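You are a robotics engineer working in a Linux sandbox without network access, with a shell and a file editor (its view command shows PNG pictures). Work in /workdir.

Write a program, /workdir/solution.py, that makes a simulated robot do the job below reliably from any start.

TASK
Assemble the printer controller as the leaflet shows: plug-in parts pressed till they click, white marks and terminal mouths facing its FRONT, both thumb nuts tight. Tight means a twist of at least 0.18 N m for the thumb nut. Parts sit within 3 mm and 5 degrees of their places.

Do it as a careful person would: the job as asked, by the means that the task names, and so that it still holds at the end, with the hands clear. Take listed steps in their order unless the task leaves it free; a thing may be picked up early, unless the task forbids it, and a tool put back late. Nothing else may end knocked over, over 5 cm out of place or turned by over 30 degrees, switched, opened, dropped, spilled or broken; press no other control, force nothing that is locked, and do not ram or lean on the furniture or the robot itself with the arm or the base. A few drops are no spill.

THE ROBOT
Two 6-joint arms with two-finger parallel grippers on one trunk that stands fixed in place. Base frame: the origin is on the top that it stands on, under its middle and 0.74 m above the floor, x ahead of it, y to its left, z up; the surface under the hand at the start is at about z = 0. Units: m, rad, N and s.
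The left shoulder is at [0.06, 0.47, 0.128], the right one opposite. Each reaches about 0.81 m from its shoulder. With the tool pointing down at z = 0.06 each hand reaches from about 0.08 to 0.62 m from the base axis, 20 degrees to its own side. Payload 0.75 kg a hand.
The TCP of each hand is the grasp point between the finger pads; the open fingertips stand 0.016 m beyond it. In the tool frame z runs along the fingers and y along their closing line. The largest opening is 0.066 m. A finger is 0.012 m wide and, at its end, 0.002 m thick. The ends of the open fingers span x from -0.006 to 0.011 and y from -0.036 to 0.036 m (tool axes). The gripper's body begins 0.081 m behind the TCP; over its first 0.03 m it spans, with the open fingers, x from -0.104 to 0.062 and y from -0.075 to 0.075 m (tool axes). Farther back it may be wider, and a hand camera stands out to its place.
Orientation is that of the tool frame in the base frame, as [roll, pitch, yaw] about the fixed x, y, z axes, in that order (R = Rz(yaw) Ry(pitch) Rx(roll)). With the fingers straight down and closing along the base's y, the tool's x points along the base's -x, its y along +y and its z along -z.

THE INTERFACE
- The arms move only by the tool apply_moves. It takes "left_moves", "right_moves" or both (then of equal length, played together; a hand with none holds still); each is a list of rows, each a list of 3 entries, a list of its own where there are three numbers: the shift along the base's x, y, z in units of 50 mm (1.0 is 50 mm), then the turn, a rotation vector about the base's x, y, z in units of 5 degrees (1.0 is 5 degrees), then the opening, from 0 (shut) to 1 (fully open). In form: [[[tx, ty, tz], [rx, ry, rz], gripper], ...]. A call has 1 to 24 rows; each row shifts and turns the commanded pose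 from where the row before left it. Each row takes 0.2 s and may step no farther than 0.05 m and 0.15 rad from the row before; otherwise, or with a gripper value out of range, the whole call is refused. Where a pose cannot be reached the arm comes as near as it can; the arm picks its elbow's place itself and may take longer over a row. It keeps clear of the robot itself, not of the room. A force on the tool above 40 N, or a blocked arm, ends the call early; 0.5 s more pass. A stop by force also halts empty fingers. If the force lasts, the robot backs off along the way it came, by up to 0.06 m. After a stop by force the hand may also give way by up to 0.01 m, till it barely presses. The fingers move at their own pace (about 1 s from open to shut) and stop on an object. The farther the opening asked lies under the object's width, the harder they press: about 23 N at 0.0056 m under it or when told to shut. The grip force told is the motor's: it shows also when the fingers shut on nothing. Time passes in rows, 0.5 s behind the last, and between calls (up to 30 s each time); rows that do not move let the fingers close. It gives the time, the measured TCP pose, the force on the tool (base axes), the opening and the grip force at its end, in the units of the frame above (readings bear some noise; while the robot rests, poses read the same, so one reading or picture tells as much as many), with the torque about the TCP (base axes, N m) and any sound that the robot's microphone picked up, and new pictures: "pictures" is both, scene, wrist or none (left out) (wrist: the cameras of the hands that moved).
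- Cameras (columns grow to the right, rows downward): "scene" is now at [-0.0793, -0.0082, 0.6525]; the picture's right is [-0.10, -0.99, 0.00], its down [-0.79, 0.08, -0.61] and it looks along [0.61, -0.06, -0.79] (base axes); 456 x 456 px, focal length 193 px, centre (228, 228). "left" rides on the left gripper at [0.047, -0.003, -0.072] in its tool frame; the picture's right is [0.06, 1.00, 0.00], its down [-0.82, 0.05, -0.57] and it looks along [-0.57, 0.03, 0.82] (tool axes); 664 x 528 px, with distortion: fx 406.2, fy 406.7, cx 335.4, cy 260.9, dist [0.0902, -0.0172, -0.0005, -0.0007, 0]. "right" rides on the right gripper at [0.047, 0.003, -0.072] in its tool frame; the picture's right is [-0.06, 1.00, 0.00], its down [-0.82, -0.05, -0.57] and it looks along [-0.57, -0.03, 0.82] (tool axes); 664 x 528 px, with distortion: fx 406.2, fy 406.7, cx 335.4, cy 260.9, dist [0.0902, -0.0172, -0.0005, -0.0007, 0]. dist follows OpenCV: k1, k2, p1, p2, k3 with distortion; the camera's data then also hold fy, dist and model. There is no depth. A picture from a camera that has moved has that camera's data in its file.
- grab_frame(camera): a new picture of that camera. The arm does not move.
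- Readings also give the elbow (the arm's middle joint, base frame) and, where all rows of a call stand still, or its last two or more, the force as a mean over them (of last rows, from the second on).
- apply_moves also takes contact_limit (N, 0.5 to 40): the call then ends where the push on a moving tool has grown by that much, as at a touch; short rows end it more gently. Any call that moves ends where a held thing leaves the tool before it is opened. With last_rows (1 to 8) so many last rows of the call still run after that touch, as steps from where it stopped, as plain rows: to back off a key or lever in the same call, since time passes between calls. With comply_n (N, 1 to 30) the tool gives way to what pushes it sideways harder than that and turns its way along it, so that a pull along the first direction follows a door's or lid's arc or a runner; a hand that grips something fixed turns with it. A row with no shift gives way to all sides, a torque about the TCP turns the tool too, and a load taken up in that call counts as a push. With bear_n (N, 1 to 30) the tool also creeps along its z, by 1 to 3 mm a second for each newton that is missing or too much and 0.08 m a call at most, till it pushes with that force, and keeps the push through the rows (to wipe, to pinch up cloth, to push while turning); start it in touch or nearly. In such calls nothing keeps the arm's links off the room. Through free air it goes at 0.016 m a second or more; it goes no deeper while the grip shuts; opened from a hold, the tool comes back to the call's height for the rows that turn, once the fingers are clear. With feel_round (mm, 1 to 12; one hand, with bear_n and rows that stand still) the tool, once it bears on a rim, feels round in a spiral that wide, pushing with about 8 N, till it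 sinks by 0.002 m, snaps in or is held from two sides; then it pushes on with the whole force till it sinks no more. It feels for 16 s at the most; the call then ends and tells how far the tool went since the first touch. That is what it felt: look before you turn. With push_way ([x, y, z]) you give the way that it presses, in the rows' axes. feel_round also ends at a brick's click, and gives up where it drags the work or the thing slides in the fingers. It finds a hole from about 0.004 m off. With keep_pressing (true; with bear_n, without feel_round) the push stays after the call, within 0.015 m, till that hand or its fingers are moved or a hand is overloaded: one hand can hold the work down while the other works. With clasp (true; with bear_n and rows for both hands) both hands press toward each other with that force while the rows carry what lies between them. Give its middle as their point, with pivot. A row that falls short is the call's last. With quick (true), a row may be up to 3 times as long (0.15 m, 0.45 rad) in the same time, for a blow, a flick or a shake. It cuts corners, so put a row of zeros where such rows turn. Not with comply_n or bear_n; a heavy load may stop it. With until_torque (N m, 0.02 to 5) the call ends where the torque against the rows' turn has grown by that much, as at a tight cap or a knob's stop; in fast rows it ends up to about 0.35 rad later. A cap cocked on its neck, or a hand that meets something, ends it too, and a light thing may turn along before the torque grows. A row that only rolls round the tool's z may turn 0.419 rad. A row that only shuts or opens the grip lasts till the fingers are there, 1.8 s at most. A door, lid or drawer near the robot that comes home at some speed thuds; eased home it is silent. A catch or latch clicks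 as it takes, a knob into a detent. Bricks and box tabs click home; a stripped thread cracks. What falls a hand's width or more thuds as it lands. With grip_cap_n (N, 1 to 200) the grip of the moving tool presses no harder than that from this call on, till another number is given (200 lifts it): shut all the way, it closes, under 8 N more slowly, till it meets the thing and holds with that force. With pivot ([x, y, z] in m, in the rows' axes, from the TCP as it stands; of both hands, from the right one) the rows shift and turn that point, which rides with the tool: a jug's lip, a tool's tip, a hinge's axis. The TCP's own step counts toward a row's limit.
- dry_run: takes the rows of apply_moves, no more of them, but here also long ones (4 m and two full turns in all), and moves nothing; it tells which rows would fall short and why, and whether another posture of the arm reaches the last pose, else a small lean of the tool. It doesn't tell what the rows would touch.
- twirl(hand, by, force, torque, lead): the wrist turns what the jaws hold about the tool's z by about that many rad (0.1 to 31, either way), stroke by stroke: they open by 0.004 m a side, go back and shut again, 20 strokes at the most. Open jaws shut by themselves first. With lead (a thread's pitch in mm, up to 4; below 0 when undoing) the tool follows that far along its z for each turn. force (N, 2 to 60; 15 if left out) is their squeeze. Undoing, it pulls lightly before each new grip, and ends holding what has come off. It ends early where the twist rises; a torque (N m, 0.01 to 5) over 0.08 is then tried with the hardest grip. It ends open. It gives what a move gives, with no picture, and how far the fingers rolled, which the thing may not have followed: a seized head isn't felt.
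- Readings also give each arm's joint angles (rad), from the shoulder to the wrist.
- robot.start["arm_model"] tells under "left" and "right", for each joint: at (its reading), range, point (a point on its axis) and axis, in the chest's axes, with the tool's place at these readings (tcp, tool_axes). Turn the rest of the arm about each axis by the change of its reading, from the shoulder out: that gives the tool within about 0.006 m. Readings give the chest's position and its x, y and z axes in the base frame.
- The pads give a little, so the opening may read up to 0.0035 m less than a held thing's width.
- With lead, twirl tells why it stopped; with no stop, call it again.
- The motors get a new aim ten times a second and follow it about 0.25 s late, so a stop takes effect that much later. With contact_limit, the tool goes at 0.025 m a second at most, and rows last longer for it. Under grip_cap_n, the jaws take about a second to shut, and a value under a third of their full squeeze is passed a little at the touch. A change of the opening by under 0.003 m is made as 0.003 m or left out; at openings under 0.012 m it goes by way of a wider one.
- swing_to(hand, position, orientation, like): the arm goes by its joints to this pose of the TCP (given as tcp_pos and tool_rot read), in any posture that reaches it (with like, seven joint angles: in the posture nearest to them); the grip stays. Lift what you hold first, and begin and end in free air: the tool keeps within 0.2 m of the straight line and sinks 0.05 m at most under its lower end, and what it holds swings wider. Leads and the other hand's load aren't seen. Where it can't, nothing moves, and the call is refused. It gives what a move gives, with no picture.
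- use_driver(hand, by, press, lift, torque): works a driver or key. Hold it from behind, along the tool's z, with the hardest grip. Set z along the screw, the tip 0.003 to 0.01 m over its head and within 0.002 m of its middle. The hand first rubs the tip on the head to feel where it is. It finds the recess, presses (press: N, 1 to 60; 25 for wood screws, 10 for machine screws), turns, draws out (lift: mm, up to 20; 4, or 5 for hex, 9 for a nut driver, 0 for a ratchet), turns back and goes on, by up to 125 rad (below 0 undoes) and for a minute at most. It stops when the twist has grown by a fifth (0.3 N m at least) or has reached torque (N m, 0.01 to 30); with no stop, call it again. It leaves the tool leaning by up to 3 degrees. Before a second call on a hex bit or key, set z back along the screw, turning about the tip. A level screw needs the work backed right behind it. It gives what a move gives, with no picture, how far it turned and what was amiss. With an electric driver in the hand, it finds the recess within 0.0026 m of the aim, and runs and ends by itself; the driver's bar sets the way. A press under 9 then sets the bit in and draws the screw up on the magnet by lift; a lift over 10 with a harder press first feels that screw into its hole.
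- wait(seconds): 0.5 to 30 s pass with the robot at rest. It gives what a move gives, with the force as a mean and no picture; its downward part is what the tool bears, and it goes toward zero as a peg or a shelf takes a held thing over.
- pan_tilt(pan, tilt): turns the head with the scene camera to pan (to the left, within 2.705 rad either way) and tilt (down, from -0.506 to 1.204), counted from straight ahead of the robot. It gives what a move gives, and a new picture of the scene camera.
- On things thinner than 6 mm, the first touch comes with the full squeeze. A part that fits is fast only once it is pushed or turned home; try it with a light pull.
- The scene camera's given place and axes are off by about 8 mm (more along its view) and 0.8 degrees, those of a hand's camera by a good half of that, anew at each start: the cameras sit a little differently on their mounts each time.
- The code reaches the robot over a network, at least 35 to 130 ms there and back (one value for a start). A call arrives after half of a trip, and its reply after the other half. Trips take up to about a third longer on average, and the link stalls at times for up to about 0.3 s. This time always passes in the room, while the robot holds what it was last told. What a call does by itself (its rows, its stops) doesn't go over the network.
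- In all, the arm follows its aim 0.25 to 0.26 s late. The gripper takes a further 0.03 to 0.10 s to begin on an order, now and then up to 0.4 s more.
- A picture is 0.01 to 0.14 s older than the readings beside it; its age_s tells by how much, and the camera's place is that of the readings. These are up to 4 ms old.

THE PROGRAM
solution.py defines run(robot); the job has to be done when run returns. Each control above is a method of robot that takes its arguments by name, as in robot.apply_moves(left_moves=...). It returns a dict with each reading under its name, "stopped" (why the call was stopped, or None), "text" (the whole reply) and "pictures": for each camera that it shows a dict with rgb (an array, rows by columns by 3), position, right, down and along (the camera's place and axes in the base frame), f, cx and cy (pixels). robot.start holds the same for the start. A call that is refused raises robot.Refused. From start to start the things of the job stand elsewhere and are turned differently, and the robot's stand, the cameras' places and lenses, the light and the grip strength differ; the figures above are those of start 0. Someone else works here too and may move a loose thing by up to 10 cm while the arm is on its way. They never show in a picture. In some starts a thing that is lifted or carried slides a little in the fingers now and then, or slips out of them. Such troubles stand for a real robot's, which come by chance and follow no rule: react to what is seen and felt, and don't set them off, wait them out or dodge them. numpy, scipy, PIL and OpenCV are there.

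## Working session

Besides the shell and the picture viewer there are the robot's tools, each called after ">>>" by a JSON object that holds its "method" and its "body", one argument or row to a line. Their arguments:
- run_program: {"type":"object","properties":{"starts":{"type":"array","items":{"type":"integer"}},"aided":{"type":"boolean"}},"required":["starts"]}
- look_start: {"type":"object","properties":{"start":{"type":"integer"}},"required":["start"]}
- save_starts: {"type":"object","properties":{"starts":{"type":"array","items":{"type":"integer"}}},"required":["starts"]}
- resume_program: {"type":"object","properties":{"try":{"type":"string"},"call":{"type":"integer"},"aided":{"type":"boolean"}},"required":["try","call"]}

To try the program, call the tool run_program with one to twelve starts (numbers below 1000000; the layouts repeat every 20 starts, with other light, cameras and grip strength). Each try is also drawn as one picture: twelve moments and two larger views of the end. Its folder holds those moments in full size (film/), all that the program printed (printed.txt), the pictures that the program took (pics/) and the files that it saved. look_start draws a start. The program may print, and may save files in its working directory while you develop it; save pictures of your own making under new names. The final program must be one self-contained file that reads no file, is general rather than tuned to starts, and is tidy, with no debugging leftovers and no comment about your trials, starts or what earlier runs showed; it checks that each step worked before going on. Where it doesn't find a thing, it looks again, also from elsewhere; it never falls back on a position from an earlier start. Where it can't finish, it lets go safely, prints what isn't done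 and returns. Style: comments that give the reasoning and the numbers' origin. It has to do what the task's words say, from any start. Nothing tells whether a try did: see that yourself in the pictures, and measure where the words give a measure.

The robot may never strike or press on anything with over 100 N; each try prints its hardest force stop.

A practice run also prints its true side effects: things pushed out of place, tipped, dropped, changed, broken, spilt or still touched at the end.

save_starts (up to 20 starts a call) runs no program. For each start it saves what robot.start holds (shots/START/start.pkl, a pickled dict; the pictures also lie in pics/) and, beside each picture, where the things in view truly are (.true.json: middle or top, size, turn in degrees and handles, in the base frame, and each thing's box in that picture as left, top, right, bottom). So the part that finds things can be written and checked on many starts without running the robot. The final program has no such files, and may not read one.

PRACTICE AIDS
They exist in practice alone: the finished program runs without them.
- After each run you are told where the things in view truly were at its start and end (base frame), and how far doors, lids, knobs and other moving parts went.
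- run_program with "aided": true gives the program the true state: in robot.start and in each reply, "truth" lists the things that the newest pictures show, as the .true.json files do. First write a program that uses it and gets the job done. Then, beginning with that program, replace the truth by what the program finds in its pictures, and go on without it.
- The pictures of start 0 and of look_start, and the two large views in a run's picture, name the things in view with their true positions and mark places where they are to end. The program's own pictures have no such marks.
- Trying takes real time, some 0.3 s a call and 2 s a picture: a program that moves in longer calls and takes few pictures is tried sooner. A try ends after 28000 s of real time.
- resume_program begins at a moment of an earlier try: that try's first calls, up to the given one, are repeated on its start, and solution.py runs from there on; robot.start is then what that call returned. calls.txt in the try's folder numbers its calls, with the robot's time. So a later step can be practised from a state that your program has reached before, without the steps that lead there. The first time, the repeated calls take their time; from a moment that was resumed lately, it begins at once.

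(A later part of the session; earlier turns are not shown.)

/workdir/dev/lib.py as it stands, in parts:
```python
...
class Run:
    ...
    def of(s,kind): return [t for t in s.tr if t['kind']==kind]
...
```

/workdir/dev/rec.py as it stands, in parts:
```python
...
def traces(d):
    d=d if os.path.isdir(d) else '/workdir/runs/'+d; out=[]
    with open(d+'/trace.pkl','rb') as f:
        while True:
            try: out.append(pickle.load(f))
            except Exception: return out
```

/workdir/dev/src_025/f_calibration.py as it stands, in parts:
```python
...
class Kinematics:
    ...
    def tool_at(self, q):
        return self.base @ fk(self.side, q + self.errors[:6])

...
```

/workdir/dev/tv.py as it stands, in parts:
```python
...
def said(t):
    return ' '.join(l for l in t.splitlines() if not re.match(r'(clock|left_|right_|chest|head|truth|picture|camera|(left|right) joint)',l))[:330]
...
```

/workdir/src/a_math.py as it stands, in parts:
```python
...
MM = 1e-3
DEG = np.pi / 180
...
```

>>> {"method": "run_program", "body": {
  "starts": [20,23,24,27,29,31,32,34,35,39],
  "aided": true
}}

```text
start 20: the program ran to its end; ended at 4224 s after 1969 calls; force stops 21, the hardest at 40 N; side effects: control nut0 is still touched; picture: runs/030_start20/film.png
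truly, at the start (base frame, m): controller chassis middle [0.402, -0.023, 0.042], turned -84.0 degrees; main board middle [0.278, 0.2, 0.031], turned -90.0 degrees; bridge pillar middle [0.329, -0.163, 0.026], turned 176.0 degrees; fan bridge middle [0.425, 0.2, 0.027], turned -90.0 degrees; motor driver middle [0.4, -0.249, 0.02], turned 33.0 degrees; motor driver middle [0.366, -0.165, 0.02], turned 71.0 degrees; motor driver middle [0.37, -0.297, 0.022], turned -90.0 degrees; motor driver middle [0.297, -0.415, 0.02], turned 73.0 degrees; motor driver middle [0.322, -0.288, 0.021], turned -130.0 degrees; network module middle [0.305, -0.225, 0.021], turned -90.0 degrees; flat fuse middle [0.487, -0.336, 0.012], turned 27.0 degrees; flat fuse middle [0.466, -0.276, 0.012], turned 138.0 degrees; terminal block middle [0.138, -0.182, 0.007], turned 163.0 degrees; terminal block middle [0.128, -0.32, 0.007], turned -104.0 degrees; thumb nut middle [0.44, -0.315, 0.017], turned -90.0 degrees; thumb nut middle [0.44, -0.375, 0.017], turned -90.0 degrees
truly, at the end (base frame, m): controller chassis middle [0.38, 0.04, 0.042], turned -75.0 degrees; main board middle [0.38, 0.04, 0.035], turned -75.0 degrees; fan bridge middle [0.42, 0.05, 0.067], turned -75.0 degrees; motor driver middle [0.428, 0.024, 0.037], turned -76.0 degrees; motor driver middle [0.421, 0.05, 0.037], turned -75.0 degrees; network module middle [0.361, 0.103, 0.035], turned -74.0 degrees; terminal block middle [0.342, 0.011, 0.037], turned -75.0 degrees; thumb nut middle [0.397, 0.132, 0.076], turned 154.0 degrees; thumb nut middle [0.44, -0.353, 0.017], turned -89.0 degrees; controller kit board middle [0.331, -0.03, 0.01], turned -89.0 degrees; controller leaflet middle [0.614, -0.069, 0.133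], turned -88.0 degrees
 left arm was stopped: stopped in row 4 (left hand): the force on the tool passed its limit at 40 N (the readings are from after the stop); the commanded pose is now the measured one
thumb nut: the left arm was stopped: stopped in row 4 (left hand): the force on the tool passed its limit at 40 N (the readings are from after the stop); the commanded pose is now the measured one
thumb nut: the left arm was stopped: stopped in row 4 (left hand): the force on the tool passed its limit at 40 N (the readings are from after the stop); the commanded pose is now the measured one
thumb nut: the left arm was stopped: stopped in row 4 (left hand): the force on the tool passed its limit at 40 N (the readings are from after the stop); the commanded pose is now the measured one
thumb nut: the left arm was stopped: stopped in row 4 (left hand): the force on the tool passed its limit at 40 N (the readings are from after the stop); the commanded pose is now the measured one
thumb nut: the left arm was stopped: stopped in row 4 (left hand): the force on the tool passed its limit at 40 N (the readings are from after the stop); the commanded pose is now the measured one
thumb nut: the left arm was stopped: stopped in row 4 (left hand): the force on the tool passed its limit at 40 N (the readings are from after the stop); the commanded pose is now the measured one
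thumb nut: the left arm was stopped: stopped in row 4 (left hand): the force on the tool passed its limit at 40 N (the readings are from after the stop); the commanded pose is now the measured one
17 the thumb nut could not be seated
e 1924, in find_again
    shots = self.close_shots(point, 2, distance)
  File "solution.py", line 1877, in close_shots
    self.make_way_for(arm)
    ~~~~~~~~~~~~~~~~~^^^^^
  File "solution.py", line 1748, in make_way_for
    self.park(self.left if arm is self.right else self.right)
    ~~~~~~~~~^^^^^^^^^^^^^^^^^^^^^^^^^^^^^^^^^^^^^^^^^^^^^^^^
  File "solution.py", line 1745, in park
    arm.travel(self.room(), self.PARKED[arm.side])
    ~~~~~~~~~~^^^^^^^^^^^^^^^^^^^^^^^^^^^^^^^^^^^^
  File "solution.py", line 1113, in travel
    return self.follow(path)
           ~~~~~~~~~~~^^^^^^
  File "solution.py", line 998, in follow
    raise Trouble(f"the {self.side} arm was stopped: {stop}")
<run_path>.Trouble: the left arm was stopped: stopped in row 4 (left hand): the force on the tool passed its limit at 40 N (the readings are from after the stop); the commanded pose is now the measured one

start 23: the program ran to its end; ended at 3601 s after 1801 calls; force stops 0; side effects: none; picture: runs/030_start23/film.png
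truly, at the start (base frame, m): controller chassis middle [0.349, 0.0, 0.042], turned -90.0 degrees; main board middle [0.282, 0.25, 0.031], turned -90.0 degrees; bridge pillar middle [0.414, -0.164, 0.026], turned 178.0 degrees; bridge pillar middle [0.345, -0.139, 0.026], turned 136.0 degrees; fan bridge middle [0.429, 0.25, 0.027], turned -90.0 degrees; motor driver middle [0.457, -0.114, 0.02], turned -112.0 degrees; motor driver middle [0.396, -0.21, 0.021], turned -178.0 degrees; motor driver middle [0.332, -0.322, 0.02], turned 69.0 degrees; motor driver middle [0.407, -0.31, 0.02], turned 14.0 degrees; motor driver middle [0.489, -0.347, 0.02], turned -144.0 degrees; network module middle [0.309, -0.175, 0.021], turned -90.0 degrees; terminal block middle [0.219, -0.361, 0.016], turned -44.0 degrees; terminal block middle [0.155, -0.282, 0.007], turned -18.0 degrees; thumb nut middle [0.444, -0.265, 0.017], turned -90.0 degrees; thumb nut middle [0.443, -0.409, 0.008], turned -112.0 degrees; controller kit board middle [0.344, 0.0, 0.01], turned -90.0 degrees
truly, at the end (base frame, m): controller chassis middle [0.345, 0.008, 0.042], turned -87.0 degrees; main board middle [0.345, 0.008, 0.035], turned -87.0 degrees; bridge pillar middle [0.381, 0.094, 0.042], turned 110.0 degrees; bridge pillar middle [0.39, -0.073, 0.042], turned -144.0 degrees; fan bridge middle [0.386, 0.01, 0.067], turned 93.0 degrees; motor driver middle [0.388, -0.017, 0.037], turned -86.0 degrees; motor driver middle [0.387, 0.01, 0.037], turned -88.0 degrees; motor driver middle [0.385, 0.037, 0.037], turned -87.0 degrees; motor driver middle [0.384, 0.064, 0.037], turned -87.0 degrees; motor driver middle [0.39, -0.044, 0.037], turned -87.0 degrees; network module middle [0.339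, 0.074, 0.035], turned -88.0 degrees; flat fuse middle [0.345, -0.038, 0.036], turned 93.0 degrees; terminal block middle [0.298, 0.059, 0.037], turned -87.0 degrees; terminal block middle [0.302, -0.013, 0.037], turned -87.0 degrees; terminal block middle [0.3, 0.023, 0.037], turned -87.0 degrees; thumb nut middle [0.381, 0.094, 0.07], turned 121.0 degrees
terminal block: the terminal block is not where it was
thumb nut: the fingers missed the thumb nut
thumb nut: the chassis is not where it was
17 no thumb nut is to be found

start 24: the program ran to its end; ended at 2810 s after 1509 calls; force stops 0; side effects: none; picture: runs/030_start24/film.png
truly, at the start (base frame, m): controller chassis middle [0.299, 0.037, 0.042], turned -90.0 degrees; main board middle [0.231, 0.287, 0.031], turned -90.0 degrees; bridge pillar middle [0.432, -0.132, 0.026], turned -38.0 degrees; bridge pillar middle [0.427, -0.08, 0.026], turned 19.0 degrees; fan bridge middle [0.378, 0.288, 0.027], turned -90.0 degrees; motor driver middle [0.349, -0.105, 0.021], turned 116.0 degrees; motor driver middle [0.425, -0.033, 0.02], turned -15.0 degrees; motor driver middle [0.324, -0.21, 0.022], turned -90.0 degrees; motor driver middle [0.441, -0.249, 0.02], turned 105.0 degrees; motor driver middle [0.292, -0.328, 0.02], turned -126.0 degrees; network module middle [0.261, -0.108, 0.018], turned -93.0 degrees; terminal block middle [0.045, -0.086, 0.007], turned 46.0 degrees; terminal block middle [0.125, -0.301, 0.009], turned 147.0 degrees; terminal block middle [0.028, -0.203, 0.007], turned -42.0 degrees; terminal block middle [0.156, -0.26, 0.016], turned 11.0 degrees; thumb nut middle [0.393, -0.19, 0.017], turned 105.0 degrees
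truly, at the end (base frame, m): controller chassis middle [0.29, 0.037, 0.042], turned -91.0 degrees; main board middle [0.29, 0.037, 0.035], turned -91.0 degrees; bridge pillar middle [0.332, 0.121, 0.042], turned -58.0 degrees; fan bridge middle [0.331, 0.036, 0.067], turned -91.0 degrees; network module middle [0.289, 0.103, 0.035], turned -91.0 degrees; flat fuse middle [0.287, -0.009, 0.036], turned 88.0 degrees; flat fuse middle [0.287, -0.037, 0.036], turned -92.0 degrees; thumb nut middle [0.332, 0.121, 0.07], turned -70.0 degrees; thumb nut middle [0.329, -0.047, 0.07], turned 92.0 degrees
thumb nut: the chassis is not where it was
thumb nut: the chassis is not where it was

start 27: the program ran to its end; ended at 3553 s after 1792 calls; force stops 0; side effects: none; picture: runs/030_start27/film.png
truly, at the start (base frame, m): controller chassis middle [0.345, 0.0, 0.042], turned -90.0 degrees; main board middle [0.278, 0.25, 0.031], turned -90.0 degrees; bridge pillar middle [0.399, -0.148, 0.026], turned 24.0 degrees; bridge pillar middle [0.458, 0.034, 0.026], turned -7.0 degrees; fan bridge middle [0.425, 0.25, 0.027], turned -90.0 degrees; motor driver middle [0.478, -0.108, 0.02], turned -161.0 degrees; motor driver middle [0.445, -0.218, 0.022], turned 126.0 degrees; motor driver middle [0.37, -0.247, 0.022], turned -90.0 degrees; motor driver middle [0.39, -0.363, 0.02], turned -156.0 degrees; motor driver middle [0.522, -0.309, 0.01], turned 100.0 degrees; network module middle [0.463, -0.058, 0.018], turned 110.0 degrees; flat fuse middle [0.398, -0.313, 0.012], turned -31.0 degrees; flat fuse middle [0.315, -0.272, 0.012], turned 71.0 degrees; terminal block middle [0.15, -0.164, 0.007], turned 110.0 degrees; terminal block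 middle [0.08, -0.252, 0.007], turned 20.0 degrees; terminal block middle [0.072, -0.299, 0.007], turned 77.0 degrees
truly, at the end (base frame, m): controller chassis middle [0.341, 0.0, 0.042], turned -91.0 degrees; main board middle [0.34, 0.0, 0.035], turned -91.0 degrees; bridge pillar middle [0.383, 0.083, 0.042], turned 57.0 degrees; fan bridge middle [0.381, -0.001, 0.067], turned -92.0 degrees; motor driver middle [0.382, -0.028, 0.037], turned -92.0 degrees; network module middle [0.463, -0.058, 0.018], turned 110.0 degrees; flat fuse middle [0.338, -0.046, 0.037], turned 90.0 degrees; flat fuse middle [0.337, -0.074, 0.036], turned -92.0 degrees; terminal block middle [0.296, -0.018, 0.037], turned -91.0 degrees; terminal block middle [0.295, -0.054, 0.037], turned -91.0 degrees; terminal block middle [0.297, 0.018, 0.037], turned -91.0 degrees; thumb nut middle [0.383, 0.083, 0.07], turned 51.0 degrees; thumb nut middle [0.379, -0.084, 0.07], turned -69.0 degrees
8 no network module is to be found
thumb nut: the fingers missed the thumb nut
thumb nut: the chassis is not where it was

start 29: the program ran to its end; ended at 3316 s after 1637 calls; force stops 0; side effects: none; picture: runs/030_start29/film.png
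truly, at the start (base frame, m): controller chassis middle [0.345, 0.0, 0.042], turned -90.0 degrees; main board middle [0.278, 0.25, 0.031], turned -90.0 degrees; bridge pillar middle [0.472, 0.122, 0.026], turned 94.0 degrees; bridge pillar middle [0.486, -0.048, 0.026], turned 138.0 degrees; fan bridge middle [0.425, 0.25, 0.027], turned -90.0 degrees; motor driver middle [0.346, -0.143, 0.021], turned 149.0 degrees; motor driver middle [0.336, -0.216, 0.02], turned 175.0 degrees; motor driver middle [0.355, -0.363, 0.02], turned -103.0 degrees; motor driver middle [0.433, -0.355, 0.02], turned -161.0 degrees; motor driver middle [0.512, -0.324, 0.013], turned -63.0 degrees; network module middle [0.295, -0.138, 0.018], turned -113.0 degrees; flat fuse middle [0.315, -0.273, 0.012], turned 119.0 degrees; flat fuse middle [0.395, -0.373, 0.01], turned -90.0 degrees; terminal block middle [0.236, -0.132, 0.016], turned 132.0 degrees; terminal block middle [0.204, -0.288, 0.016], turned 87.0 degrees; terminal block middle [0.065, -0.271, 0.007], turned -61.0 degrees
truly, at the end (base frame, m): controller chassis middle [0.326, 0.006, 0.042], turned -97.0 degrees; main board middle [0.326, 0.006, 0.035], turned -97.0 degrees; fan bridge middle [0.365, 0.001, 0.067], turned -97.0 degrees; motor driver middle [0.367, 0.001, 0.037], turned -98.0 degrees; network module middle [0.331, 0.072, 0.036], turned -97.0 degrees; thumb nut middle [0.355, -0.082, 0.07], turned -150.0 degrees; thumb nut middle [0.375, 0.085, 0.07], turned -113.0 degrees
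red fuse: the chassis is not where it was
thumb nut: the chassis is not where it was
thumb nut: the fingers missed the thumb nut
thumb nut: the chassis is not where it was

start 31: the program ran to its end; ended at 1120 s after 346 calls; force stops 0; side effects: none; picture: runs/030_start31/film.png
truly, at the start (base frame, m): controller chassis middle [0.345, 0.0, 0.042], turned -90.0 degrees; main board middle [0.278, 0.25, 0.031], turned -90.0 degrees; bridge pillar middle [0.459, -0.152, 0.026], turned -118.0 degrees; bridge pillar middle [0.463, 0.044, 0.026], turned -50.0 degrees; fan bridge middle [0.425, 0.25, 0.027], turned -90.0 degrees; motor driver middle [0.416, -0.208, 0.02], turned -155.0 degrees; motor driver middle [0.462, -0.09, 0.02], turned -73.0 degrees; motor driver middle [0.37, -0.247, 0.022], turned -90.0 degrees; motor driver middle [0.461, -0.397, 0.011], turned 155.0 degrees; motor driver middle [0.514, -0.274, 0.011], turned -49.0 degrees; network module middle [0.405, -0.163, 0.018], turned -161.0 degrees; flat fuse middle [0.486, -0.242, 0.012], turned 52.0 degrees; terminal block middle [0.123, -0.175, 0.007], turned 38.0 degrees; terminal block middle [0.216, -0.253, 0.016], turned -52.0 degrees; terminal block middle [0.211, -0.34, 0.016], turned -63.0 degrees; terminal block middle [0.118, -0.262, 0.007], turned 128.0 degrees
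truly, at the end (base frame, m): controller chassis middle [0.345, 0.0, 0.042], turned -90.0 degrees; main board middle [0.339, -0.003, 0.065], turned -86.0 degrees; bridge pillar middle [0.459, -0.152, 0.026], turned -118.0 degrees; bridge pillar middle [0.463, 0.044, 0.026], turned -50.0 degrees; fan bridge middle [0.425, 0.25, 0.027], turned -90.0 degrees; motor driver middle [0.416, -0.208, 0.02], turned -155.0 degrees; motor driver middle [0.462, -0.09, 0.02], turned -73.0 degrees; motor driver middle [0.37, -0.247, 0.022], turned -90.0 degrees; motor driver middle [0.461, -0.397, 0.011], turned 155.0 degrees; motor driver middle [0.514, -0.274, 0.011], turned -49.0 degrees; network module middle [0.405, -0.163, 0.018], turned -161.0 degrees; flat fuse middle [0.486, -0.242, 0.012], turned 51.0 degrees; flat fuse middle [0.289, -0.207, 0.012], turned 157.0 degrees; terminal block middle [0.123, -0.175, 0.007], turned 38.0 degrees; terminal block middle [0.216, -0.253, 0.016], turned -52.0 degrees; terminal block middle [0.211, -0.34, 0.016], turned -63.0 degrees
main board: the chassis is not where it was
main board: the main board is not in its seat
main board: the board is not in sight
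main board: the board is not in sight
main board: the board is not in sight
main board: the board is not in sight
main board: the board is not in sight
main board: the board is not in sight
main board: the board is not in sight
main board: the board is not in sight
main board: the board is not in sight
main board: the board is not in sight
main board: the board is not in sight
main board: the board is not in sight
0 too long

start 32: the program ran to its end; ended at 3685 s after 1899 calls; force stops 0; side effects: none; picture: runs/030_start32/film.png
truly, at the start (base frame, m): controller chassis middle [0.295, 0.0, 0.042], turned -90.0 degrees; main board middle [0.228, 0.25, 0.031], turned -90.0 degrees; bridge pillar middle [0.428, -0.168, 0.026], turned -72.0 degrees; bridge pillar middle [0.321, -0.136, 0.026], turned 137.0 degrees; fan bridge middle [0.375, 0.25, 0.027], turned -90.0 degrees; motor driver middle [0.423, -0.118, 0.02], turned -157.0 degrees; motor driver middle [0.396, -0.044, 0.02], turned -98.0 degrees; motor driver middle [0.433, -0.33, 0.02], turned -19.0 degrees; motor driver middle [0.239, -0.147, 0.02], turned 163.0 degrees; motor driver middle [0.416, -0.385, 0.011], turned -19.0 degrees; network module middle [0.412, -0.006, 0.018], turned 99.0 degrees; terminal block middle [0.069, -0.124, 0.007], turned 9.0 degrees; terminal block middle [0.151, -0.384, 0.007], turned 131.0 degrees; terminal block middle [-0.013, -0.291, 0.007], turned -116.0 degrees; terminal block middle [0.149, -0.324, 0.016], turned 5.0 degrees; thumb nut middle [0.39, -0.265, 0.017], turned -90.0 degrees
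truly, at the end (base frame, m): controller chassis middle [0.339, -0.023, 0.042], turned -114.0 degrees; main board middle [0.339, -0.023, 0.035], turned -114.0 degrees; bridge pillar middle [0.41, 0.038, 0.042], turned 37.0 degrees; bridge pillar middle [0.341, -0.115, 0.042], turned -66.0 degrees; fan bridge middle [0.376, -0.038, 0.067], turned 66.0 degrees; motor driver middle [0.377, -0.04, 0.038], turned -114.0 degrees; motor driver middle [0.388, -0.015, 0.037], turned -115.0 degrees; motor driver middle [0.355, -0.089, 0.037], turned -115.0 degrees; motor driver middle [0.399, 0.009, 0.037], turned -114.0 degrees; motor driver middle [0.366, -0.065, 0.036], turned -114.0 degrees; network module middle [0.364, 0.038, 0.035], turned -115.0 degrees; flat fuse middle [0.318, -0.064, 0.036], turned 67.0 degrees; flat fuse middle [0.307, -0.09, 0.036], turned -113.0 degrees; terminal block middle [0.276, -0.054, 0.037], turned -114.0 degrees; terminal block middle [0.291, -0.021, 0.037], turned -114.0 degrees; terminal block middle [0.306, 0.012, 0.037], turned -114.0 degrees
red fuse: the red fuse is not where it was
terminal block: the right arm was stopped: out of reach
terminal block: the right arm was stopped: out of reach
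thumb nut: the fingers missed the thumb nut
thumb nut: the fingers missed the thumb nut
thumb nut: the fingers missed the thumb nut
thumb nut: the fingers missed the thumb nut
thumb nut: the fingers missed the thumb nut
thumb nut: the left arm was stopped: out of reach
thumb nut: the fingers missed the thumb nut
thumb nut: the fingers missed the thumb nut
thumb nut: the fingers missed the thumb nut
thumb nut: there is no way to take the thumb nut
thumb nut: the fingers missed the thumb nut
16 too long
thumb nut: the chassis is not where it was

start 34: the program ran to its end; ended at 4009 s after 2051 calls; force stops 0; side effects: none; picture: runs/030_start34/film.png
truly, at the start (base frame, m): controller chassis middle [0.345, 0.0, 0.042], turned -90.0 degrees; main board middle [0.278, 0.25, 0.031], turned -90.0 degrees; bridge pillar middle [0.481, -0.192, 0.026], turned 37.0 degrees; bridge pillar middle [0.444, -0.028, 0.026], turned -166.0 degrees; fan bridge middle [0.425, 0.25, 0.027], turned -90.0 degrees; motor driver middle [0.416, -0.198, 0.02], turned 127.0 degrees; motor driver middle [0.479, -0.131, 0.02], turned -62.0 degrees; motor driver middle [0.301, -0.383, 0.012], turned 8.0 degrees; motor driver middle [0.421, -0.4, 0.01], turned -68.0 degrees; motor driver middle [0.308, -0.278, 0.02], turned -117.0 degrees; network module middle [0.484, -0.07, 0.018], turned -86.0 degrees; flat fuse middle [0.445, -0.304, 0.012], turned -169.0 degrees; flat fuse middle [0.351, -0.375, 0.008], turned -90.0 degrees; terminal block middle [0.15, -0.16, 0.007], turned -110.0 degrees; terminal block middle [0.107, -0.316, 0.007], turned -178.0 degrees; terminal block middle [0.203, -0.364, 0.016], turned -68.0 degrees
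truly, at the end (base frame, m): controller chassis middle [0.419, 0.047, 0.042], turned -42.0 degrees; main board middle [0.419, 0.047, 0.035], turned -42.0 degrees; bridge pillar middle [0.383, 0.133, 0.042], turned 98.0 degrees; fan bridge middle [0.446, 0.076, 0.067], turned -41.0 degrees; motor driver middle [0.427, 0.097, 0.037], turned -43.0 degrees; motor driver middle [0.407, 0.115, 0.037], turned -42.0 degrees; network module middle [0.369, 0.09, 0.035], turned -43.0 degrees; terminal block middle [0.376, 0.026, 0.037], turned -42.0 degrees; terminal block middle [0.35, 0.05, 0.037], turned -41.0 degrees; terminal block middle [0.403, 0.002, 0.037], turned -42.0 degrees; thumb nut middle [0.27, 0.14, 0.017], turned -115.0 degrees; thumb nut middle [0.383, 0.132, 0.07], turned -149.0 degrees
blue fuse: the blue fuse is not in its seat
thumb nut: the fingers missed the thumb nut
thumb nut: the fingers missed the thumb nut
thumb nut: the chassis is not where it was
17 too long

start 35: the program ran to its end; ended at 3021 s after 1528 calls; force stops 0; side effects: none; picture: runs/030_start35/film.png
truly, at the start (base frame, m): controller chassis middle [0.345, 0.05, 0.042], turned -90.0 degrees; main board middle [0.278, 0.3, 0.031], turned -90.0 degrees; bridge pillar middle [0.472, 0.136, 0.026], turned 156.0 degrees; bridge pillar middle [0.475, -0.157, 0.026], turned 170.0 degrees; fan bridge middle [0.425, 0.3, 0.027], turned -90.0 degrees; motor driver middle [0.46, 0.019, 0.02], turned -147.0 degrees; motor driver middle [0.432, -0.112, 0.022], turned 102.0 degrees; motor driver middle [0.291, -0.343, 0.013], turned -176.0 degrees; motor driver middle [0.445, -0.317, 0.02], turned 132.0 degrees; motor driver middle [0.318, -0.217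, 0.02], turned -93.0 degrees; network module middle [0.453, 0.09, 0.018], turned 112.0 degrees; flat fuse middle [0.329, -0.283, 0.012], turned 42.0 degrees; flat fuse middle [0.391, -0.33, 0.003], turned 0.0 degrees; terminal block middle [0.136, -0.091, 0.007], turned 175.0 degrees; terminal block middle [0.119, -0.161, 0.007], turned 81.0 degrees; terminal block middle [0.215, -0.196, 0.016], turned 54.0 degrees
truly, at the end (base frame, m): controller chassis middle [0.343, 0.053, 0.042], turned -89.0 degrees; main board middle [0.343, 0.053, 0.035], turned -89.0 degrees; bridge pillar middle [0.381, 0.138, 0.042], turned -131.0 degrees; fan bridge middle [0.383, 0.053, 0.067], turned -89.0 degrees; motor driver middle [0.385, 0.026, 0.036], turned -89.0 degrees; network module middle [0.34, 0.119, 0.035], turned -88.0 degrees; flat fuse middle [0.342, 0.007, 0.036], turned 91.0 degrees; flat fuse middle [0.342, -0.021, 0.036], turned -89.0 degrees; terminal block middle [0.3, -0.002, 0.037], turned -89.0 degrees; terminal block middle [0.298, 0.07, 0.037], turned -89.0 degrees; terminal block middle [0.298, 0.106, 0.037], turned -89.0 degrees; terminal block middle [0.299, 0.034, 0.037], turned -89.0 degrees; thumb nut middle [0.384, -0.03, 0.07], turned -129.0 degrees; thumb nut middle [0.381, 0.138, 0.07], turned -171.0 degrees
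thumb nut: the chassis is not where it was

start 39: the program ran to its end; ended at 4380 s after 1923 calls; force stops 7, the hardest at 40 N; side effects: control nut1 is still touched; picture: runs/030_start39/film.png
truly, at the start (base frame, m): controller chassis middle [0.357, 0.004, 0.042], turned -90.0 degrees; main board middle [0.278, 0.25, 0.031], turned -90.0 degrees; bridge pillar middle [0.314, -0.131, 0.026], turned -158.0 degrees; bridge pillar middle [0.459, -0.055, 0.026], turned -172.0 degrees; fan bridge middle [0.425, 0.25, 0.027], turned -90.0 degrees; motor driver middle [0.454, -0.202, 0.021], turned -13.0 degrees; motor driver middle [0.315, -0.197, 0.021], turned 90.0 degrees; motor driver middle [0.521, -0.341, 0.01], turned 24.0 degrees; motor driver middle [0.482, -0.267, 0.02], turned -147.0 degrees; motor driver middle [0.294, -0.358, 0.02], turned -173.0 degrees; network module middle [0.467, 0.071, 0.018], turned 166.0 degrees; flat fuse middle [0.339, -0.29, 0.012], turned 122.0 degrees; flat fuse middle [0.28, -0.207, 0.012], turned 15.0 degrees; terminal block middle [0.206, -0.137, 0.016], turned 59.0 degrees; terminal block middle [0.253, -0.293, 0.016], turned -1.0 degrees; terminal block middle [0.154, -0.343, 0.007], turned -43.0 degrees
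truly, at the end (base frame, m): controller chassis middle [0.276, 0.46, 0.142], turned -150.0 degrees; main board middle [0.282, 0.459, 0.137], turned -150.0 degrees; bridge pillar middle [0.325, 0.449, 0.22], turned 90.0 degrees; bridge pillar middle [0.232, 0.396, 0.09], turned -91.0 degrees; fan bridge middle [0.257, 0.427, 0.168], turned 30.0 degrees; motor driver middle [0.268, 0.412, 0.131], turned -150.0 degrees; motor driver middle [0.313, 0.437, 0.194], turned -150.0 degrees; motor driver middle [0.253, 0.403, 0.11], turned -151.0 degrees; motor driver middle [0.298, 0.429, 0.173], turned -151.0 degrees; motor driver middle [0.282, 0.42, 0.153], turned -151.0 degrees; network module middle [0.318, 0.482, 0.188], turned -150.0 degrees; flat fuse middle [0.241, 0.438, 0.079], turned -150.0 degrees; terminal block middle [0.268, 0.495, 0.109], turned -150.0 degrees; terminal block middle [0.288, 0.507, 0.137], turned -150.0 degrees; terminal block middle [0.307, 0.518, 0.165], turned -150.0 degrees; terminal block middle [0.248, 0.484, 0.081], turned -151.0 degrees
er the stop); the commanded pose is now the measured one
thumb nut: the left arm was stopped: stopped in row 4 (left hand): the force on the tool passed its limit at 40 N (the readings are from after the stop); the commanded pose is now the measured one
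thumb nut: the left arm was stopped: stopped in row 4 (left hand): the force on the tool passed its limit at 40 N (the readings are from after the stop); the commanded pose is now the measured one
thumb nut: the left arm was stopped: stopped in row 4 (left hand): the force on the tool passed its limit at 40 N (the readings are from after the stop); the commanded pose is now the measured one
thumb nut: the left arm was stopped: stopped in row 4 (left hand): the force on the tool passed its limit at 40 N (the readings are from after the stop); the commanded pose is now the measured one
thumb nut: the left arm was stopped: stopped in row 4 (left hand): the force on the tool passed its limit at 40 N (the readings are from after the stop); the commanded pose is now the measured one
thumb nut: the left arm was stopped: stopped in row 4 (left hand): the force on the tool passed its limit at 40 N (the readings are from after the stop); the commanded pose is now the measured one
thumb nut: the chassis is not in sight
thumb nut: the chassis is not in sight
thumb nut: the chassis is not in sight
thumb nut: the chassis is not in sight
thumb nut: the chassis is not in sight
thumb nut: the chassis is not in sight
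thumb nut: the chassis is not in sight
thumb nut: the chassis is not in sight
thumb nut: the chassis is not in sight
thumb nut: the chassis is not in sight
thumb nut: the chassis is not in sight
thumb nut: the chassis is not in sight
thumb nut: the chassis is not in sight
17 the thumb nut could not be seated
Traceback (most recent call last):
  File "solution.py", line 2540, in practise
    try: b.fill(seat)
         ~~~~~~^^^^^^
  File "solution.py", line 2462, in fill
    raise Hopeless(f"the {seat.kind.name} could not be seated")
<run_path>.Hopeless: the thumb nut could not be seated

During handling of the above exception, another exception occurred:

Traceback (most recent call last):
  File "solution.py", line 2544, in practise
    b.recover()
    ~~~~~~~~~^^
  File "solution.py", line 2438, in recover
    self.find_again("chassis")
    ~~~~~~~~~~~~~~~^^^^^^^^^^^
  File "solution.py", line 1937, in find_again
    raise Trouble(f"the {name} is not in sight")
<run_path>.Trouble: the chassis is not in sight
```

```bash
cd /workdir/dev; cat > nv.py <<'E'
"nv.py run: trace from the first nut on"
import sys,subprocess
from rec import traces
for run in sys.argv[1:]:
    n=[t['n'] for t in traces(run) if t['kind']=='seat' and t['k']==16][0]
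    out=subprocess.run(['python','tv.py',run,str(n)],capture_output=True,text=True).stdout.splitlines(); print('==',run); last=None
    for l in out:
        w=l.split()
        if w[1] in('held','before','hover','seat') or w[1]=='trouble' and last=='trouble': continue
        last=w[1]; print(l[:125])
E
python nv.py 030_start20 030_start39 | head -150
```

```text
== 030_start20
1657 ckpt 15 3541.1
1666 stock 3 thum 443,-311,9 t0 w0.91 a0.66 l0.4
1666 move thumb nut right via cost 2.8 tilt 0 lean 0/0 w 25.7 gap 3.5 tip [-2  0  3] y [0 1 0] z [ 0.  0. -1.]
1676 gripped 24.4 of 25.7 [-1.1  0.  -0.4]
1694 stock 3 thum 241,-49,9 t0 w0.90 a0.58 l0.3
1694 move thumb nut left final cost 0.7 tilt 0 lean 0/0 w 25.7 gap 3.5 tip [-2  0  3] y [0 1 0] z [ 0.  0. -1.]
1708 gripped 24.6 of 25.7 [ 0.   0.  -1.5]
1725 blocked ('owed', array([-0.  ,  0.  , -0.01])) ('gap', array([-0.  ,  0.  , -0.  ,  0.  ,  0.01, -0.  ]))
1729 borne [-0.6 -0.4 4.1 | 0 -0 0] 
1733 stroke 2.1 [-0.4  0.6  0. ] 4 [-0.4 -0.9 -0.7 -0.5]
1736 blocked ('owed', array([ 0.  , -0.  , -0.01])) ('gap', array([ 0.  ,  0.  , -0.01, -0.09, -0.08, -0.  ]))
1738 trouble the fingers missed the thumb nut
1742 balked [-0.81  0.98  0.3  -0.05  1.94 -2.81] [-1.16  0.63  0.86  0.18  1.41 -1.97] left hand out of reach, approached as
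1750 result [-0.6 -1.2 5.1 | 2 1 -0] a 0.67 col 0
1750 move thumb nut left final cost 1.0 tilt 2 lean 2/0 w 25.7 gap 3.5 tip [-2  0  3] y [0 1 0] z [ 0.  0. -1.]
1762 gripped 24.6 of 25.7 [-0.3  0.   1.1]
1767 stroke 2.2 [-0.9  0.4  0. ] 5 [-0.9 -1.2 -0.8  0.2  0.2]
1770 blocked ('owed', array([-0.  , -0.01,  0.  ])) ('gap', array([-0.01, -0.01,  0.01,  0.07,  0.12,  0.  ]))
1772 trouble the fingers missed the thumb nut
1783 result [-0.3 -0.8 4.7 | -1 -0 -0] a 0.70 col 0
1783 trouble there is no way to take the thumb nut
1792 result [-0.5 0.3 4.5 | -0 2 0] a 0.77 col 0
1792 trouble there is no way to take the thumb nut
1801 chassis [0.4 0.5 0.1 | 0 0 0] a 0.48 n 1824 
1801 result [-1.0 -0.5 5.0 | 1 0 -0] a 0.71 col 0
1801 trouble there is no way to take the thumb nut
1810 result [-0.1 -1.2 3.7 | -0 -0 0] a 0.72 col 0
1810 trouble there is no way to take the thumb nut
1818 result [-0.6 -1.1 4.7 | -0 0 -0] a 0.69 col 0
1818 trouble there is no way to take the thumb nut
1826 result [-0.3 -0.2 4.1 | -0 1 0] a 0.74 col 0
1826 trouble there is no way to take the thumb nut
1834 result [-0.5 -0.7 4.7 | -1 0 -0] a 0.75 col 0
1834 trouble there is no way to take the thumb nut
1843 chassis [-0.5 -0.3 0.2 | -0 0 0] a 0.48 n 993 
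1843 result [-1.1 -0.7 5.0 | 0 0 -0] a 0.71 col 0
1843 trouble there is no way to take the thumb nut
1851 result [-0.4 0.2 4.1 | 0 1 -1] a 0.63 col 0
1851 trouble there is no way to take the thumb nut
1859 result [-0.4 -1.1 4.1 | 0 0 -0] a 0.60 col 0
1859 trouble there is no way to take the thumb nut
1869 result [-0.7 -0.4 5.3 | 1 2 -0] a 0.76 col 0
1869 trouble there is no way to take the thumb nut
1878 result [-0.3 -0.7 4.6 | -1 -1 -0] a 0.72 col 0
1878 trouble there is no way to take the thumb nut
1886 result [-0.4 -0.8 4.9 | -0 0 0] a 0.76 col 0
1886 trouble there is no way to take the thumb nut
1894 chassis [-0.3 0.8 0.4 | 0 -0 -0] a 0.48 n 1111 
1894 result [-1.0 -0.7 4.9 | -0 1 -1] a 0.70 col 0
1894 trouble there is no way to take the thumb nut
1903 chassis [0.3 -0.1 -0.1 | -0 -0 0] a 0.41 n 443 
1903 result [-1.0 -0.7 4.9 | -0 -0 0] a 0.73 col 0
1903 trouble there is no way to take the thumb nut
1912 result [-0.1 -0.7 3.8 | -1 0 -0] a 0.68 col 0
1912 trouble there is no way to take the thumb nut
1921 result [-0.6 -0.5 5.0 | -1 0 -0] a 0.72 col 0
1921 trouble there is no way to take the thumb nut
1926 ckpt 15 4145.8
1933 stock 3 thum 452,53,69 t0 w0.41 a0.73 l0.4
1933 move thumb nut left via cost 2.6 tilt 0 lean 15/15 w 25.7 gap 3.5 tip [-3  0  4] y [0 1 0] z [-0.3  0.  -1. ]
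1942 gripped 24.6 of 25.7 [-0.7  0.  -0.4]
1946 balked [-0.88  0.65  1.02  0.08  1.32  2.54] [-1.13  0.76  1.01 -0.31  1.33 -1.64] stops so far: 1, the hardest at 40 N 
1946 trouble the left arm was stopped: stopped in row 10 (left hand): the force on the tool passed its limit at 40 N ; 
1947 balked [-0.86  0.65  1.05  0.07  1.34  2.43] [ 0.   -0.39  1.89  0.    1.64  0.  ] stops so far: 2, the hardest at 40 N 
1947 trouble the left arm was stopped: stopped in row 5 (left hand): the force on the tool passed its limit at 40 N ; 
1949 balked [-0.86  0.65  1.06  0.06  1.36  2.33] [ 0.   -0.39  1.89  0.    1.64  0.  ] stops so far: 3, the hardest at 40 N 
1949 trouble the left arm was stopped: stopped in row 4 (left hand): the force on the tool passed its limit at 40 N ; 
1951 balked [-0.85  0.65  1.05  0.05  1.4   2.24] [ 0.   -0.39  1.89  0.    1.64  0.  ] stops so far: 4, the hardest at 40 N 
1951 trouble the left arm was stopped: stopped in row 5 (left hand): the force on the tool passed its limit at 40 N ; 
1952 balked [-0.85  0.64  1.08  0.04  1.4   2.13] [ 0.   -0.39  1.89  0.    1.64  0.  ] stops so far: 5, the hardest at 40 N 
1952 trouble the left arm was stopped: stopped in row 5 (left hand): the force on the tool passed its limit at 40 N ; 
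1954 balked [-0.84  0.64  1.07  0.04  1.43  2.03] [ 0.   -0.39  1.89  0.    1.64  0.  ] stops so far: 6, the hardest at 40 N 
1954 trouble the left arm was stopped: stopped in row 5 (left hand): the force on the tool passed its limit at 40 N ; 
1955 balked [-0.83  0.62  1.1   0.03  1.44  1.93] [ 0.   -0.39  1.89  0.    1.64  0.  ] stops so far: 7, the hardest at 40 N 
1955 trouble the left arm was stopped: stopped in row 4 (left hand): the force on the tool passed its limit at 40 N ; 
1956 balked [-0.81  0.6   1.14  0.02  1.44  1.8 ] [ 0.   -0.39  1.89  0.    1.64  0.  ] stops so far: 8, the hardest at 40 N 
1956 trouble the left arm was stopped: stopped in row 5 (left hand): the force on the tool passed its limit at 40 N ; 
1957 balked [-0.81  0.58  1.16  0.    1.44  1.69] [ 0.   -0.39  1.89  0.    1.64  0.  ] stops so far: 9, the hardest at 40 N 
1957 trouble the left arm was stopped: stopped in row 5 (left hand): the force on the tool passed its limit at 40 N ; 
1958 balked [-0.81  0.58  1.16  0.    1.43  1.62] [ 0.   -0.39  1.89  0.    1.64  0.  ] stops so far: 10, the hardest at 40 N
1958 trouble the left arm was stopped: stopped in row 4 (left hand): the force on the tool passed its limit at 40 N ; 
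1959 balked [-0.81  0.57  1.18 -0.    1.42  1.56] [ 0.   -0.39  1.89  0.    1.64  0.  ] stops so far: 11, the hardest at 40 N
1959 trouble the left arm was stopped: stopped in row 4 (left hand): the force on the tool passed its limit at 40 N ; 
1960 balked [-0.8   0.56  1.19 -0.01  1.41  1.51] [ 0.   -0.39  1.89  0.    1.64  0.  ] stops so far: 12, the hardest at 40 N
1960 trouble the left arm was stopped: stopped in row 4 (left hand): the force on the tool passed its limit at 40 N ; 
1961 balked [-0.8   0.56  1.2  -0.02  1.41  1.43] [ 0.   -0.39  1.89  0.    1.64  0.  ] stops so far: 13, the hardest at 40 N
1961 trouble the left arm was stopped: stopped in row 4 (left hand): the force on the tool passed its limit at 40 N ; 
1962 balked [-0.79  0.55  1.22 -0.02  1.4   1.38] [ 0.   -0.39  1.89  0.    1.64  0.  ] stops so far: 14, the hardest at 40 N
1962 trouble the left arm was stopped: stopped in row 4 (left hand): the force on the tool passed its limit at 40 N ; 
1963 balked [-0.79  0.55  1.22 -0.03  1.4   1.31] [ 0.   -0.39  1.89  0.    1.64  0.  ] stops so far: 15, the hardest at 40 N
1963 trouble the left arm was stopped: stopped in row 4 (left hand): the force on the tool passed its limit at 40 N ; 
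1964 balked [-0.79  0.53  1.25 -0.04  1.39  1.26] [ 0.   -0.39  1.89  0.    1.64  0.  ] stops so far: 16, the hardest at 40 N
1964 trouble the left arm was stopped: stopped in row 4 (left hand): the force on the tool passed its limit at 40 N ; 
1965 balked [-0.78  0.53  1.25 -0.04  1.39  1.18] [ 0.   -0.39  1.89  0.    1.64  0.  ] stops so far: 17, the hardest at 40 N
1965 trouble the left arm was stopped: stopped in row 4 (left hand): the force on the tool passed its limit at 40 N ; 
1966 balked [-0.78  0.52  1.27 -0.04  1.38  1.14] [ 0.   -0.39  1.89  0.    1.64  0.  ] stops so far: 18, the hardest at 40 N
1966 trouble the left arm was stopped: stopped in row 4 (left hand): the force on the tool passed its limit at 40 N ; 
1967 balked [-0.78  0.51  1.29 -0.05  1.38  1.09] [ 0.   -0.39  1.89  0.    1.64  0.  ] stops so far: 19, the hardest at 40 N
1967 trouble the left arm was stopped: stopped in row 4 (left hand): the force on the tool passed its limit at 40 N ; 
1968 balked [-0.77  0.51  1.29 -0.05  1.37  1.01] [ 0.   -0.39  1.89  0.    1.64  0.  ] stops so far: 20, the hardest at 40 N
1968 trouble the left arm was stopped: stopped in row 4 (left hand): the force on the tool passed its limit at 40 N ; 
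1969 balked [-0.77  0.49  1.31 -0.06  1.37  0.96] [ 0.   -0.39  1.89  0.    1.64  0.  ] stops so far: 21, the hardest at 40 N
1969 trouble m was stopped: {stop}")
<run_path>.Trouble: the left arm was stopped: stopped in row 4 (left hand): the force on the tool passed its limit at 40 N ; Traceback (most recent call last):
  File "/workdir/dev/nv.py", line 9, in <module>
    if w[1] in('held','before','hover','seat') or w[1]=='trouble' and last=='trouble': continue
       ~^^^
IndexError: list index out of range
```

```bash
cd /workdir/dev; cat > nr.py <<'E'
"nr.py run a b: joint level log"
from lib import *
from tv import said
run,a,b=sys.argv[1],int(sys.argv[2]),int(sys.argv[3]); R=Run(run); S={t['n']:t for t in R.of('send')}
for r in R.L[a:b+1]:
    t=S.get(r['n'])
    if not t: continue
    h=t['side']; T=R.arms[h].tool_at(t['q']); rows=r['kw'][h+'_moves']
    print(r['n'],h[0],len(rows),'q',t['q'].round(2),'lead',((t['aim']-t['q'])*1e3).round().astype(int),'p',(T[:3,3]/MM).round(1),'lean',(T[:2,2]/DEG).round(1),'w%.1f'%(r[h+'_grip_width']/MM),'F',np.round(r[h+'_wrist_force']).astype(int),said(t['reply'])[:100])
E
sed -i "s/if w\[1\] in/if len(w)<2 or w[1]=='balked' or w[1] in/" nv.py; python nr.py 030_start20 1722 1739; python nr.py 030_start20 1762 1772; grep -n "Q_LOW" -B3 ../src/a_math.py | head -20
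```

```text
1722 l 2 q [-0.81  0.78  0.8  -0.04  1.55  0.63] lead [-2 11  2  1 -4  6] p [435.8  66.5  98.2] lean [-0.1  0.2] w24.6 F [-9  9 -4] 
1723 l 2 q [-0.82  0.78  0.8  -0.04  1.55  0.62] lead [-1 12  1  1 -3  3] p [435.4  66.   98.3] lean [-0.1  0.2] w24.6 F [-8  8 -2] 
1724 l 2 q [-0.82  0.78  0.8  -0.04  1.54  0.62] lead [-1 12  4  2 -2  3] p [436.   65.2  99.1] lean [0.1 0. ] w24.6 F [-1  1  1] 
1725 l 2 q [-0.82  0.78  0.8  -0.04  1.54  0.62] lead [ 0 12  5 -4  0  2] p [436.8  65.5  99.1] lean [0.4 0.2] w24.6 F [1 0 2] 
1726 l 2 q [-0.82  0.78  0.8  -0.03  1.54  0.61] lead [ 2  1 -4 -5  7 12] p [437.   64.8  98.7] lean [0.8 0.2] w24.6 F [ 15 -16   2] 
1727 l 7 q [-0.82  0.77  0.82 -0.04  1.52  0.62] lead [ 6 18  2 -6  4 11] p [435.8  64.4  93.8] lean [0.6 0.1] w24.6 F [ 1 -3  0] 
1728 l 6 q [-0.82  0.78  0.84 -0.04  1.51  0.62] lead [  2  16 -10  -3   6   6] p [435.2  66.9  86.3] lean [0.  0.5] w24.6 F [-6  5 -2] 
1729 l 2 q [-0.82  0.78  0.84 -0.04  1.5   0.62] lead [  0   6  14   0 -10   0] p [435.5  66.4  86.3] lean [0.1 0.4] w24.6 F [ 4 -4  2] 
1730 l 2 q [-0.82  0.78  0.84 -0.04  1.5   0.62] lead [  0   6  14   0 -12   0] p [435.6  66.4  86.2] lean [0.1 0.4] w24.6 F [0 0 2] 
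1731 l 6 q [-0.81  0.78  0.83 -0.06  1.52  1.33] lead [ -6   3  20  21 -25  -3] p [434.1  66.8  86.4] lean [-1.2 -0.1] w24.6 F [-10  10  -3] 
1732 l 6 q [-0.81  0.81  0.79 -0.07  1.57  2.03] lead [-11 -23  67  31 -74  -1] p [433.6  67.9  86.2] lean [-2.7  0.7] w24.6 F [-15  16  -3] 
1733 l 6 q [-0.81  0.83  0.75 -0.06  1.61  2.73] lead [ -10  -46  109   23 -115   -1] p [434.3  69.   86.1] lean [-3.2  1.9] w24.5 F [-13  13   0] 
1734 l 1 q [-0.81  0.83  0.74 -0.07  1.61  2.73] lead [ -10  -48  115   26 -113   -8] p [434.7  67.7  86.6] lean [-3.2  1.6] w35.6 F [-12  13  -2] 
1735 l 17 q [-0.82  0.86  0.69 -0.04  1.64 -2.81] lead [   1  -75  168    0 -148   -3] p [435.6  65.2  87.8] lean [-2.3  3. ] w35.6 F [-14  14  -4] 
1736 l 2 q [-0.82  0.95  0.47 -0.05  1.82 -2.8 ] lead [   1 -107  225    5 -174   -1] p [435.1  66.5  99.8] lean [-4.7  5.1] w35.6 F [-9  9 -2] 
1737 l 2 q [-0.82  1.03  0.31 -0.04  1.92 -2.81] lead [   1  -77  157    0 -103    3] p [434.5  66.2 102.2] lean [-5.6  6.1] w35.6 F [-8  9 -2] left hand out of reach, approached as far as the arm can: row 1 (row 1: the arm is stretched; short 
1738 l 1 q [-0.82  1.05  0.25 -0.05  1.95 -2.81] lead [ -1  -3  68   2 -30   2] p [435.3  65.8 104.9] lean [-5.5  5.9] w0.0 F [-5  5  0] 
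1739 l 2 q [-0.81  1.04  0.28 -0.05  1.93 -2.81] lead [ -3  14 -22   4  18   1] p [436.9  65.6 106.5] lean [-5.3  5.3] w0.0 F [ 0  0 -5] 
1762 l 1 q [-0.82  0.76  0.86 -0.02  1.49  0.62] lead [ 1 10  0 -3 -1  2] p [435.5  66.8  88.9] lean [1.6 0.6] w24.6 F [0 0 2] 
1763 l 2 q [-0.82  0.76  0.86 -0.02  1.48  0.62] lead [  0   7  13   0 -11  -1] p [435.5  66.8  88.8] lean [1.6 0.6] w24.6 F [ 6 -7 10] 
1764 l 6 q [-0.84  0.74  0.89  0.01  1.46  1.3 ] lead [ 11  22 -15 -26  12  20] p [434.3  66.8  88.8] lean [3.1 1.2] w24.6 F [ 6 -7 11] 
1765 l 6 q [-0.84  0.72  0.95  0.02  1.41  1.99] lead [ 13  51 -71 -34  63  25] p [433.7  67.8  88.1] lean [4.3 0.4] w24.4 F [ 5 -6 10] 
1766 l 6 q [-0.83  0.69  0.99  0.01  1.37  2.7 ] lead [   9   74 -114  -27  106   22] p [433.9  68.7  87.7] lean [ 4.9 -0.8] w24.4 F [ 3 -3 11] 
1767 l 2 q [-0.83  0.69  1.    0.01  1.36  2.8 ] lead [   9   76 -118  -26  110   26] p [434.   68.9  87.6] lean [ 4.9 -0.9] w24.4 F [-3  4  5] 
1768 l 1 q [-0.83  0.69  1.    0.    1.35  2.81] lead [   7   75 -120  -21  127   14] p [435.8  66.5  86.9] lean [ 5.3 -1.7] w35.4 F [ 6 -5  3] 
1769 l 18 q [-0.8   0.69  1.03 -0.01  1.34 -2.75] lead [ -27   73 -148   -5  134  -32] p [443.1  81.2  76.8] lean [ 3.8 -1.2] w35.6 F [ 9 -3  4] 
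1770 l 2 q [-0.8   0.63  1.14 -0.01  1.22 -2.75] lead [ -14   51 -125  -11  127   -7] p [442.5  82.   79.3] lean [ 6.6 -4.2] w35.4 F [10 -8 -2] 
1771 l 2 q [-0.8   0.57  1.24 -0.01  1.1  -2.75] lead [  -1   54 -104    0  121   -7] p [442.1  83.   79. ] lean [ 9.4 -7.2] w35.6 F [ 10 -10  -1] 
1772 l 1 q [-0.8   0.57  1.24 -0.02  1.09 -2.75] lead [  -2   60 -106    4  132   -7] p [443.2  81.2  82.2] lean [ 9.8 -7.9] w0.0 F [ 10 -11   0] 
86-SHOULDER = {"left": np.array([.06, .47, .128]), "right": np.array([.06, -.47, .128])}
87-UPPER_ARM, FOREARM, HAND = np.array([.05955, 0, .3]), .3, .1998
88-# The ranges are narrowed by 0.08 rad, and keep away from the straight elbow and the straight wrist.
89:Q_LOW = np.array([-2.97, -1.73, .7, -1.9, .3, -2.97])
```

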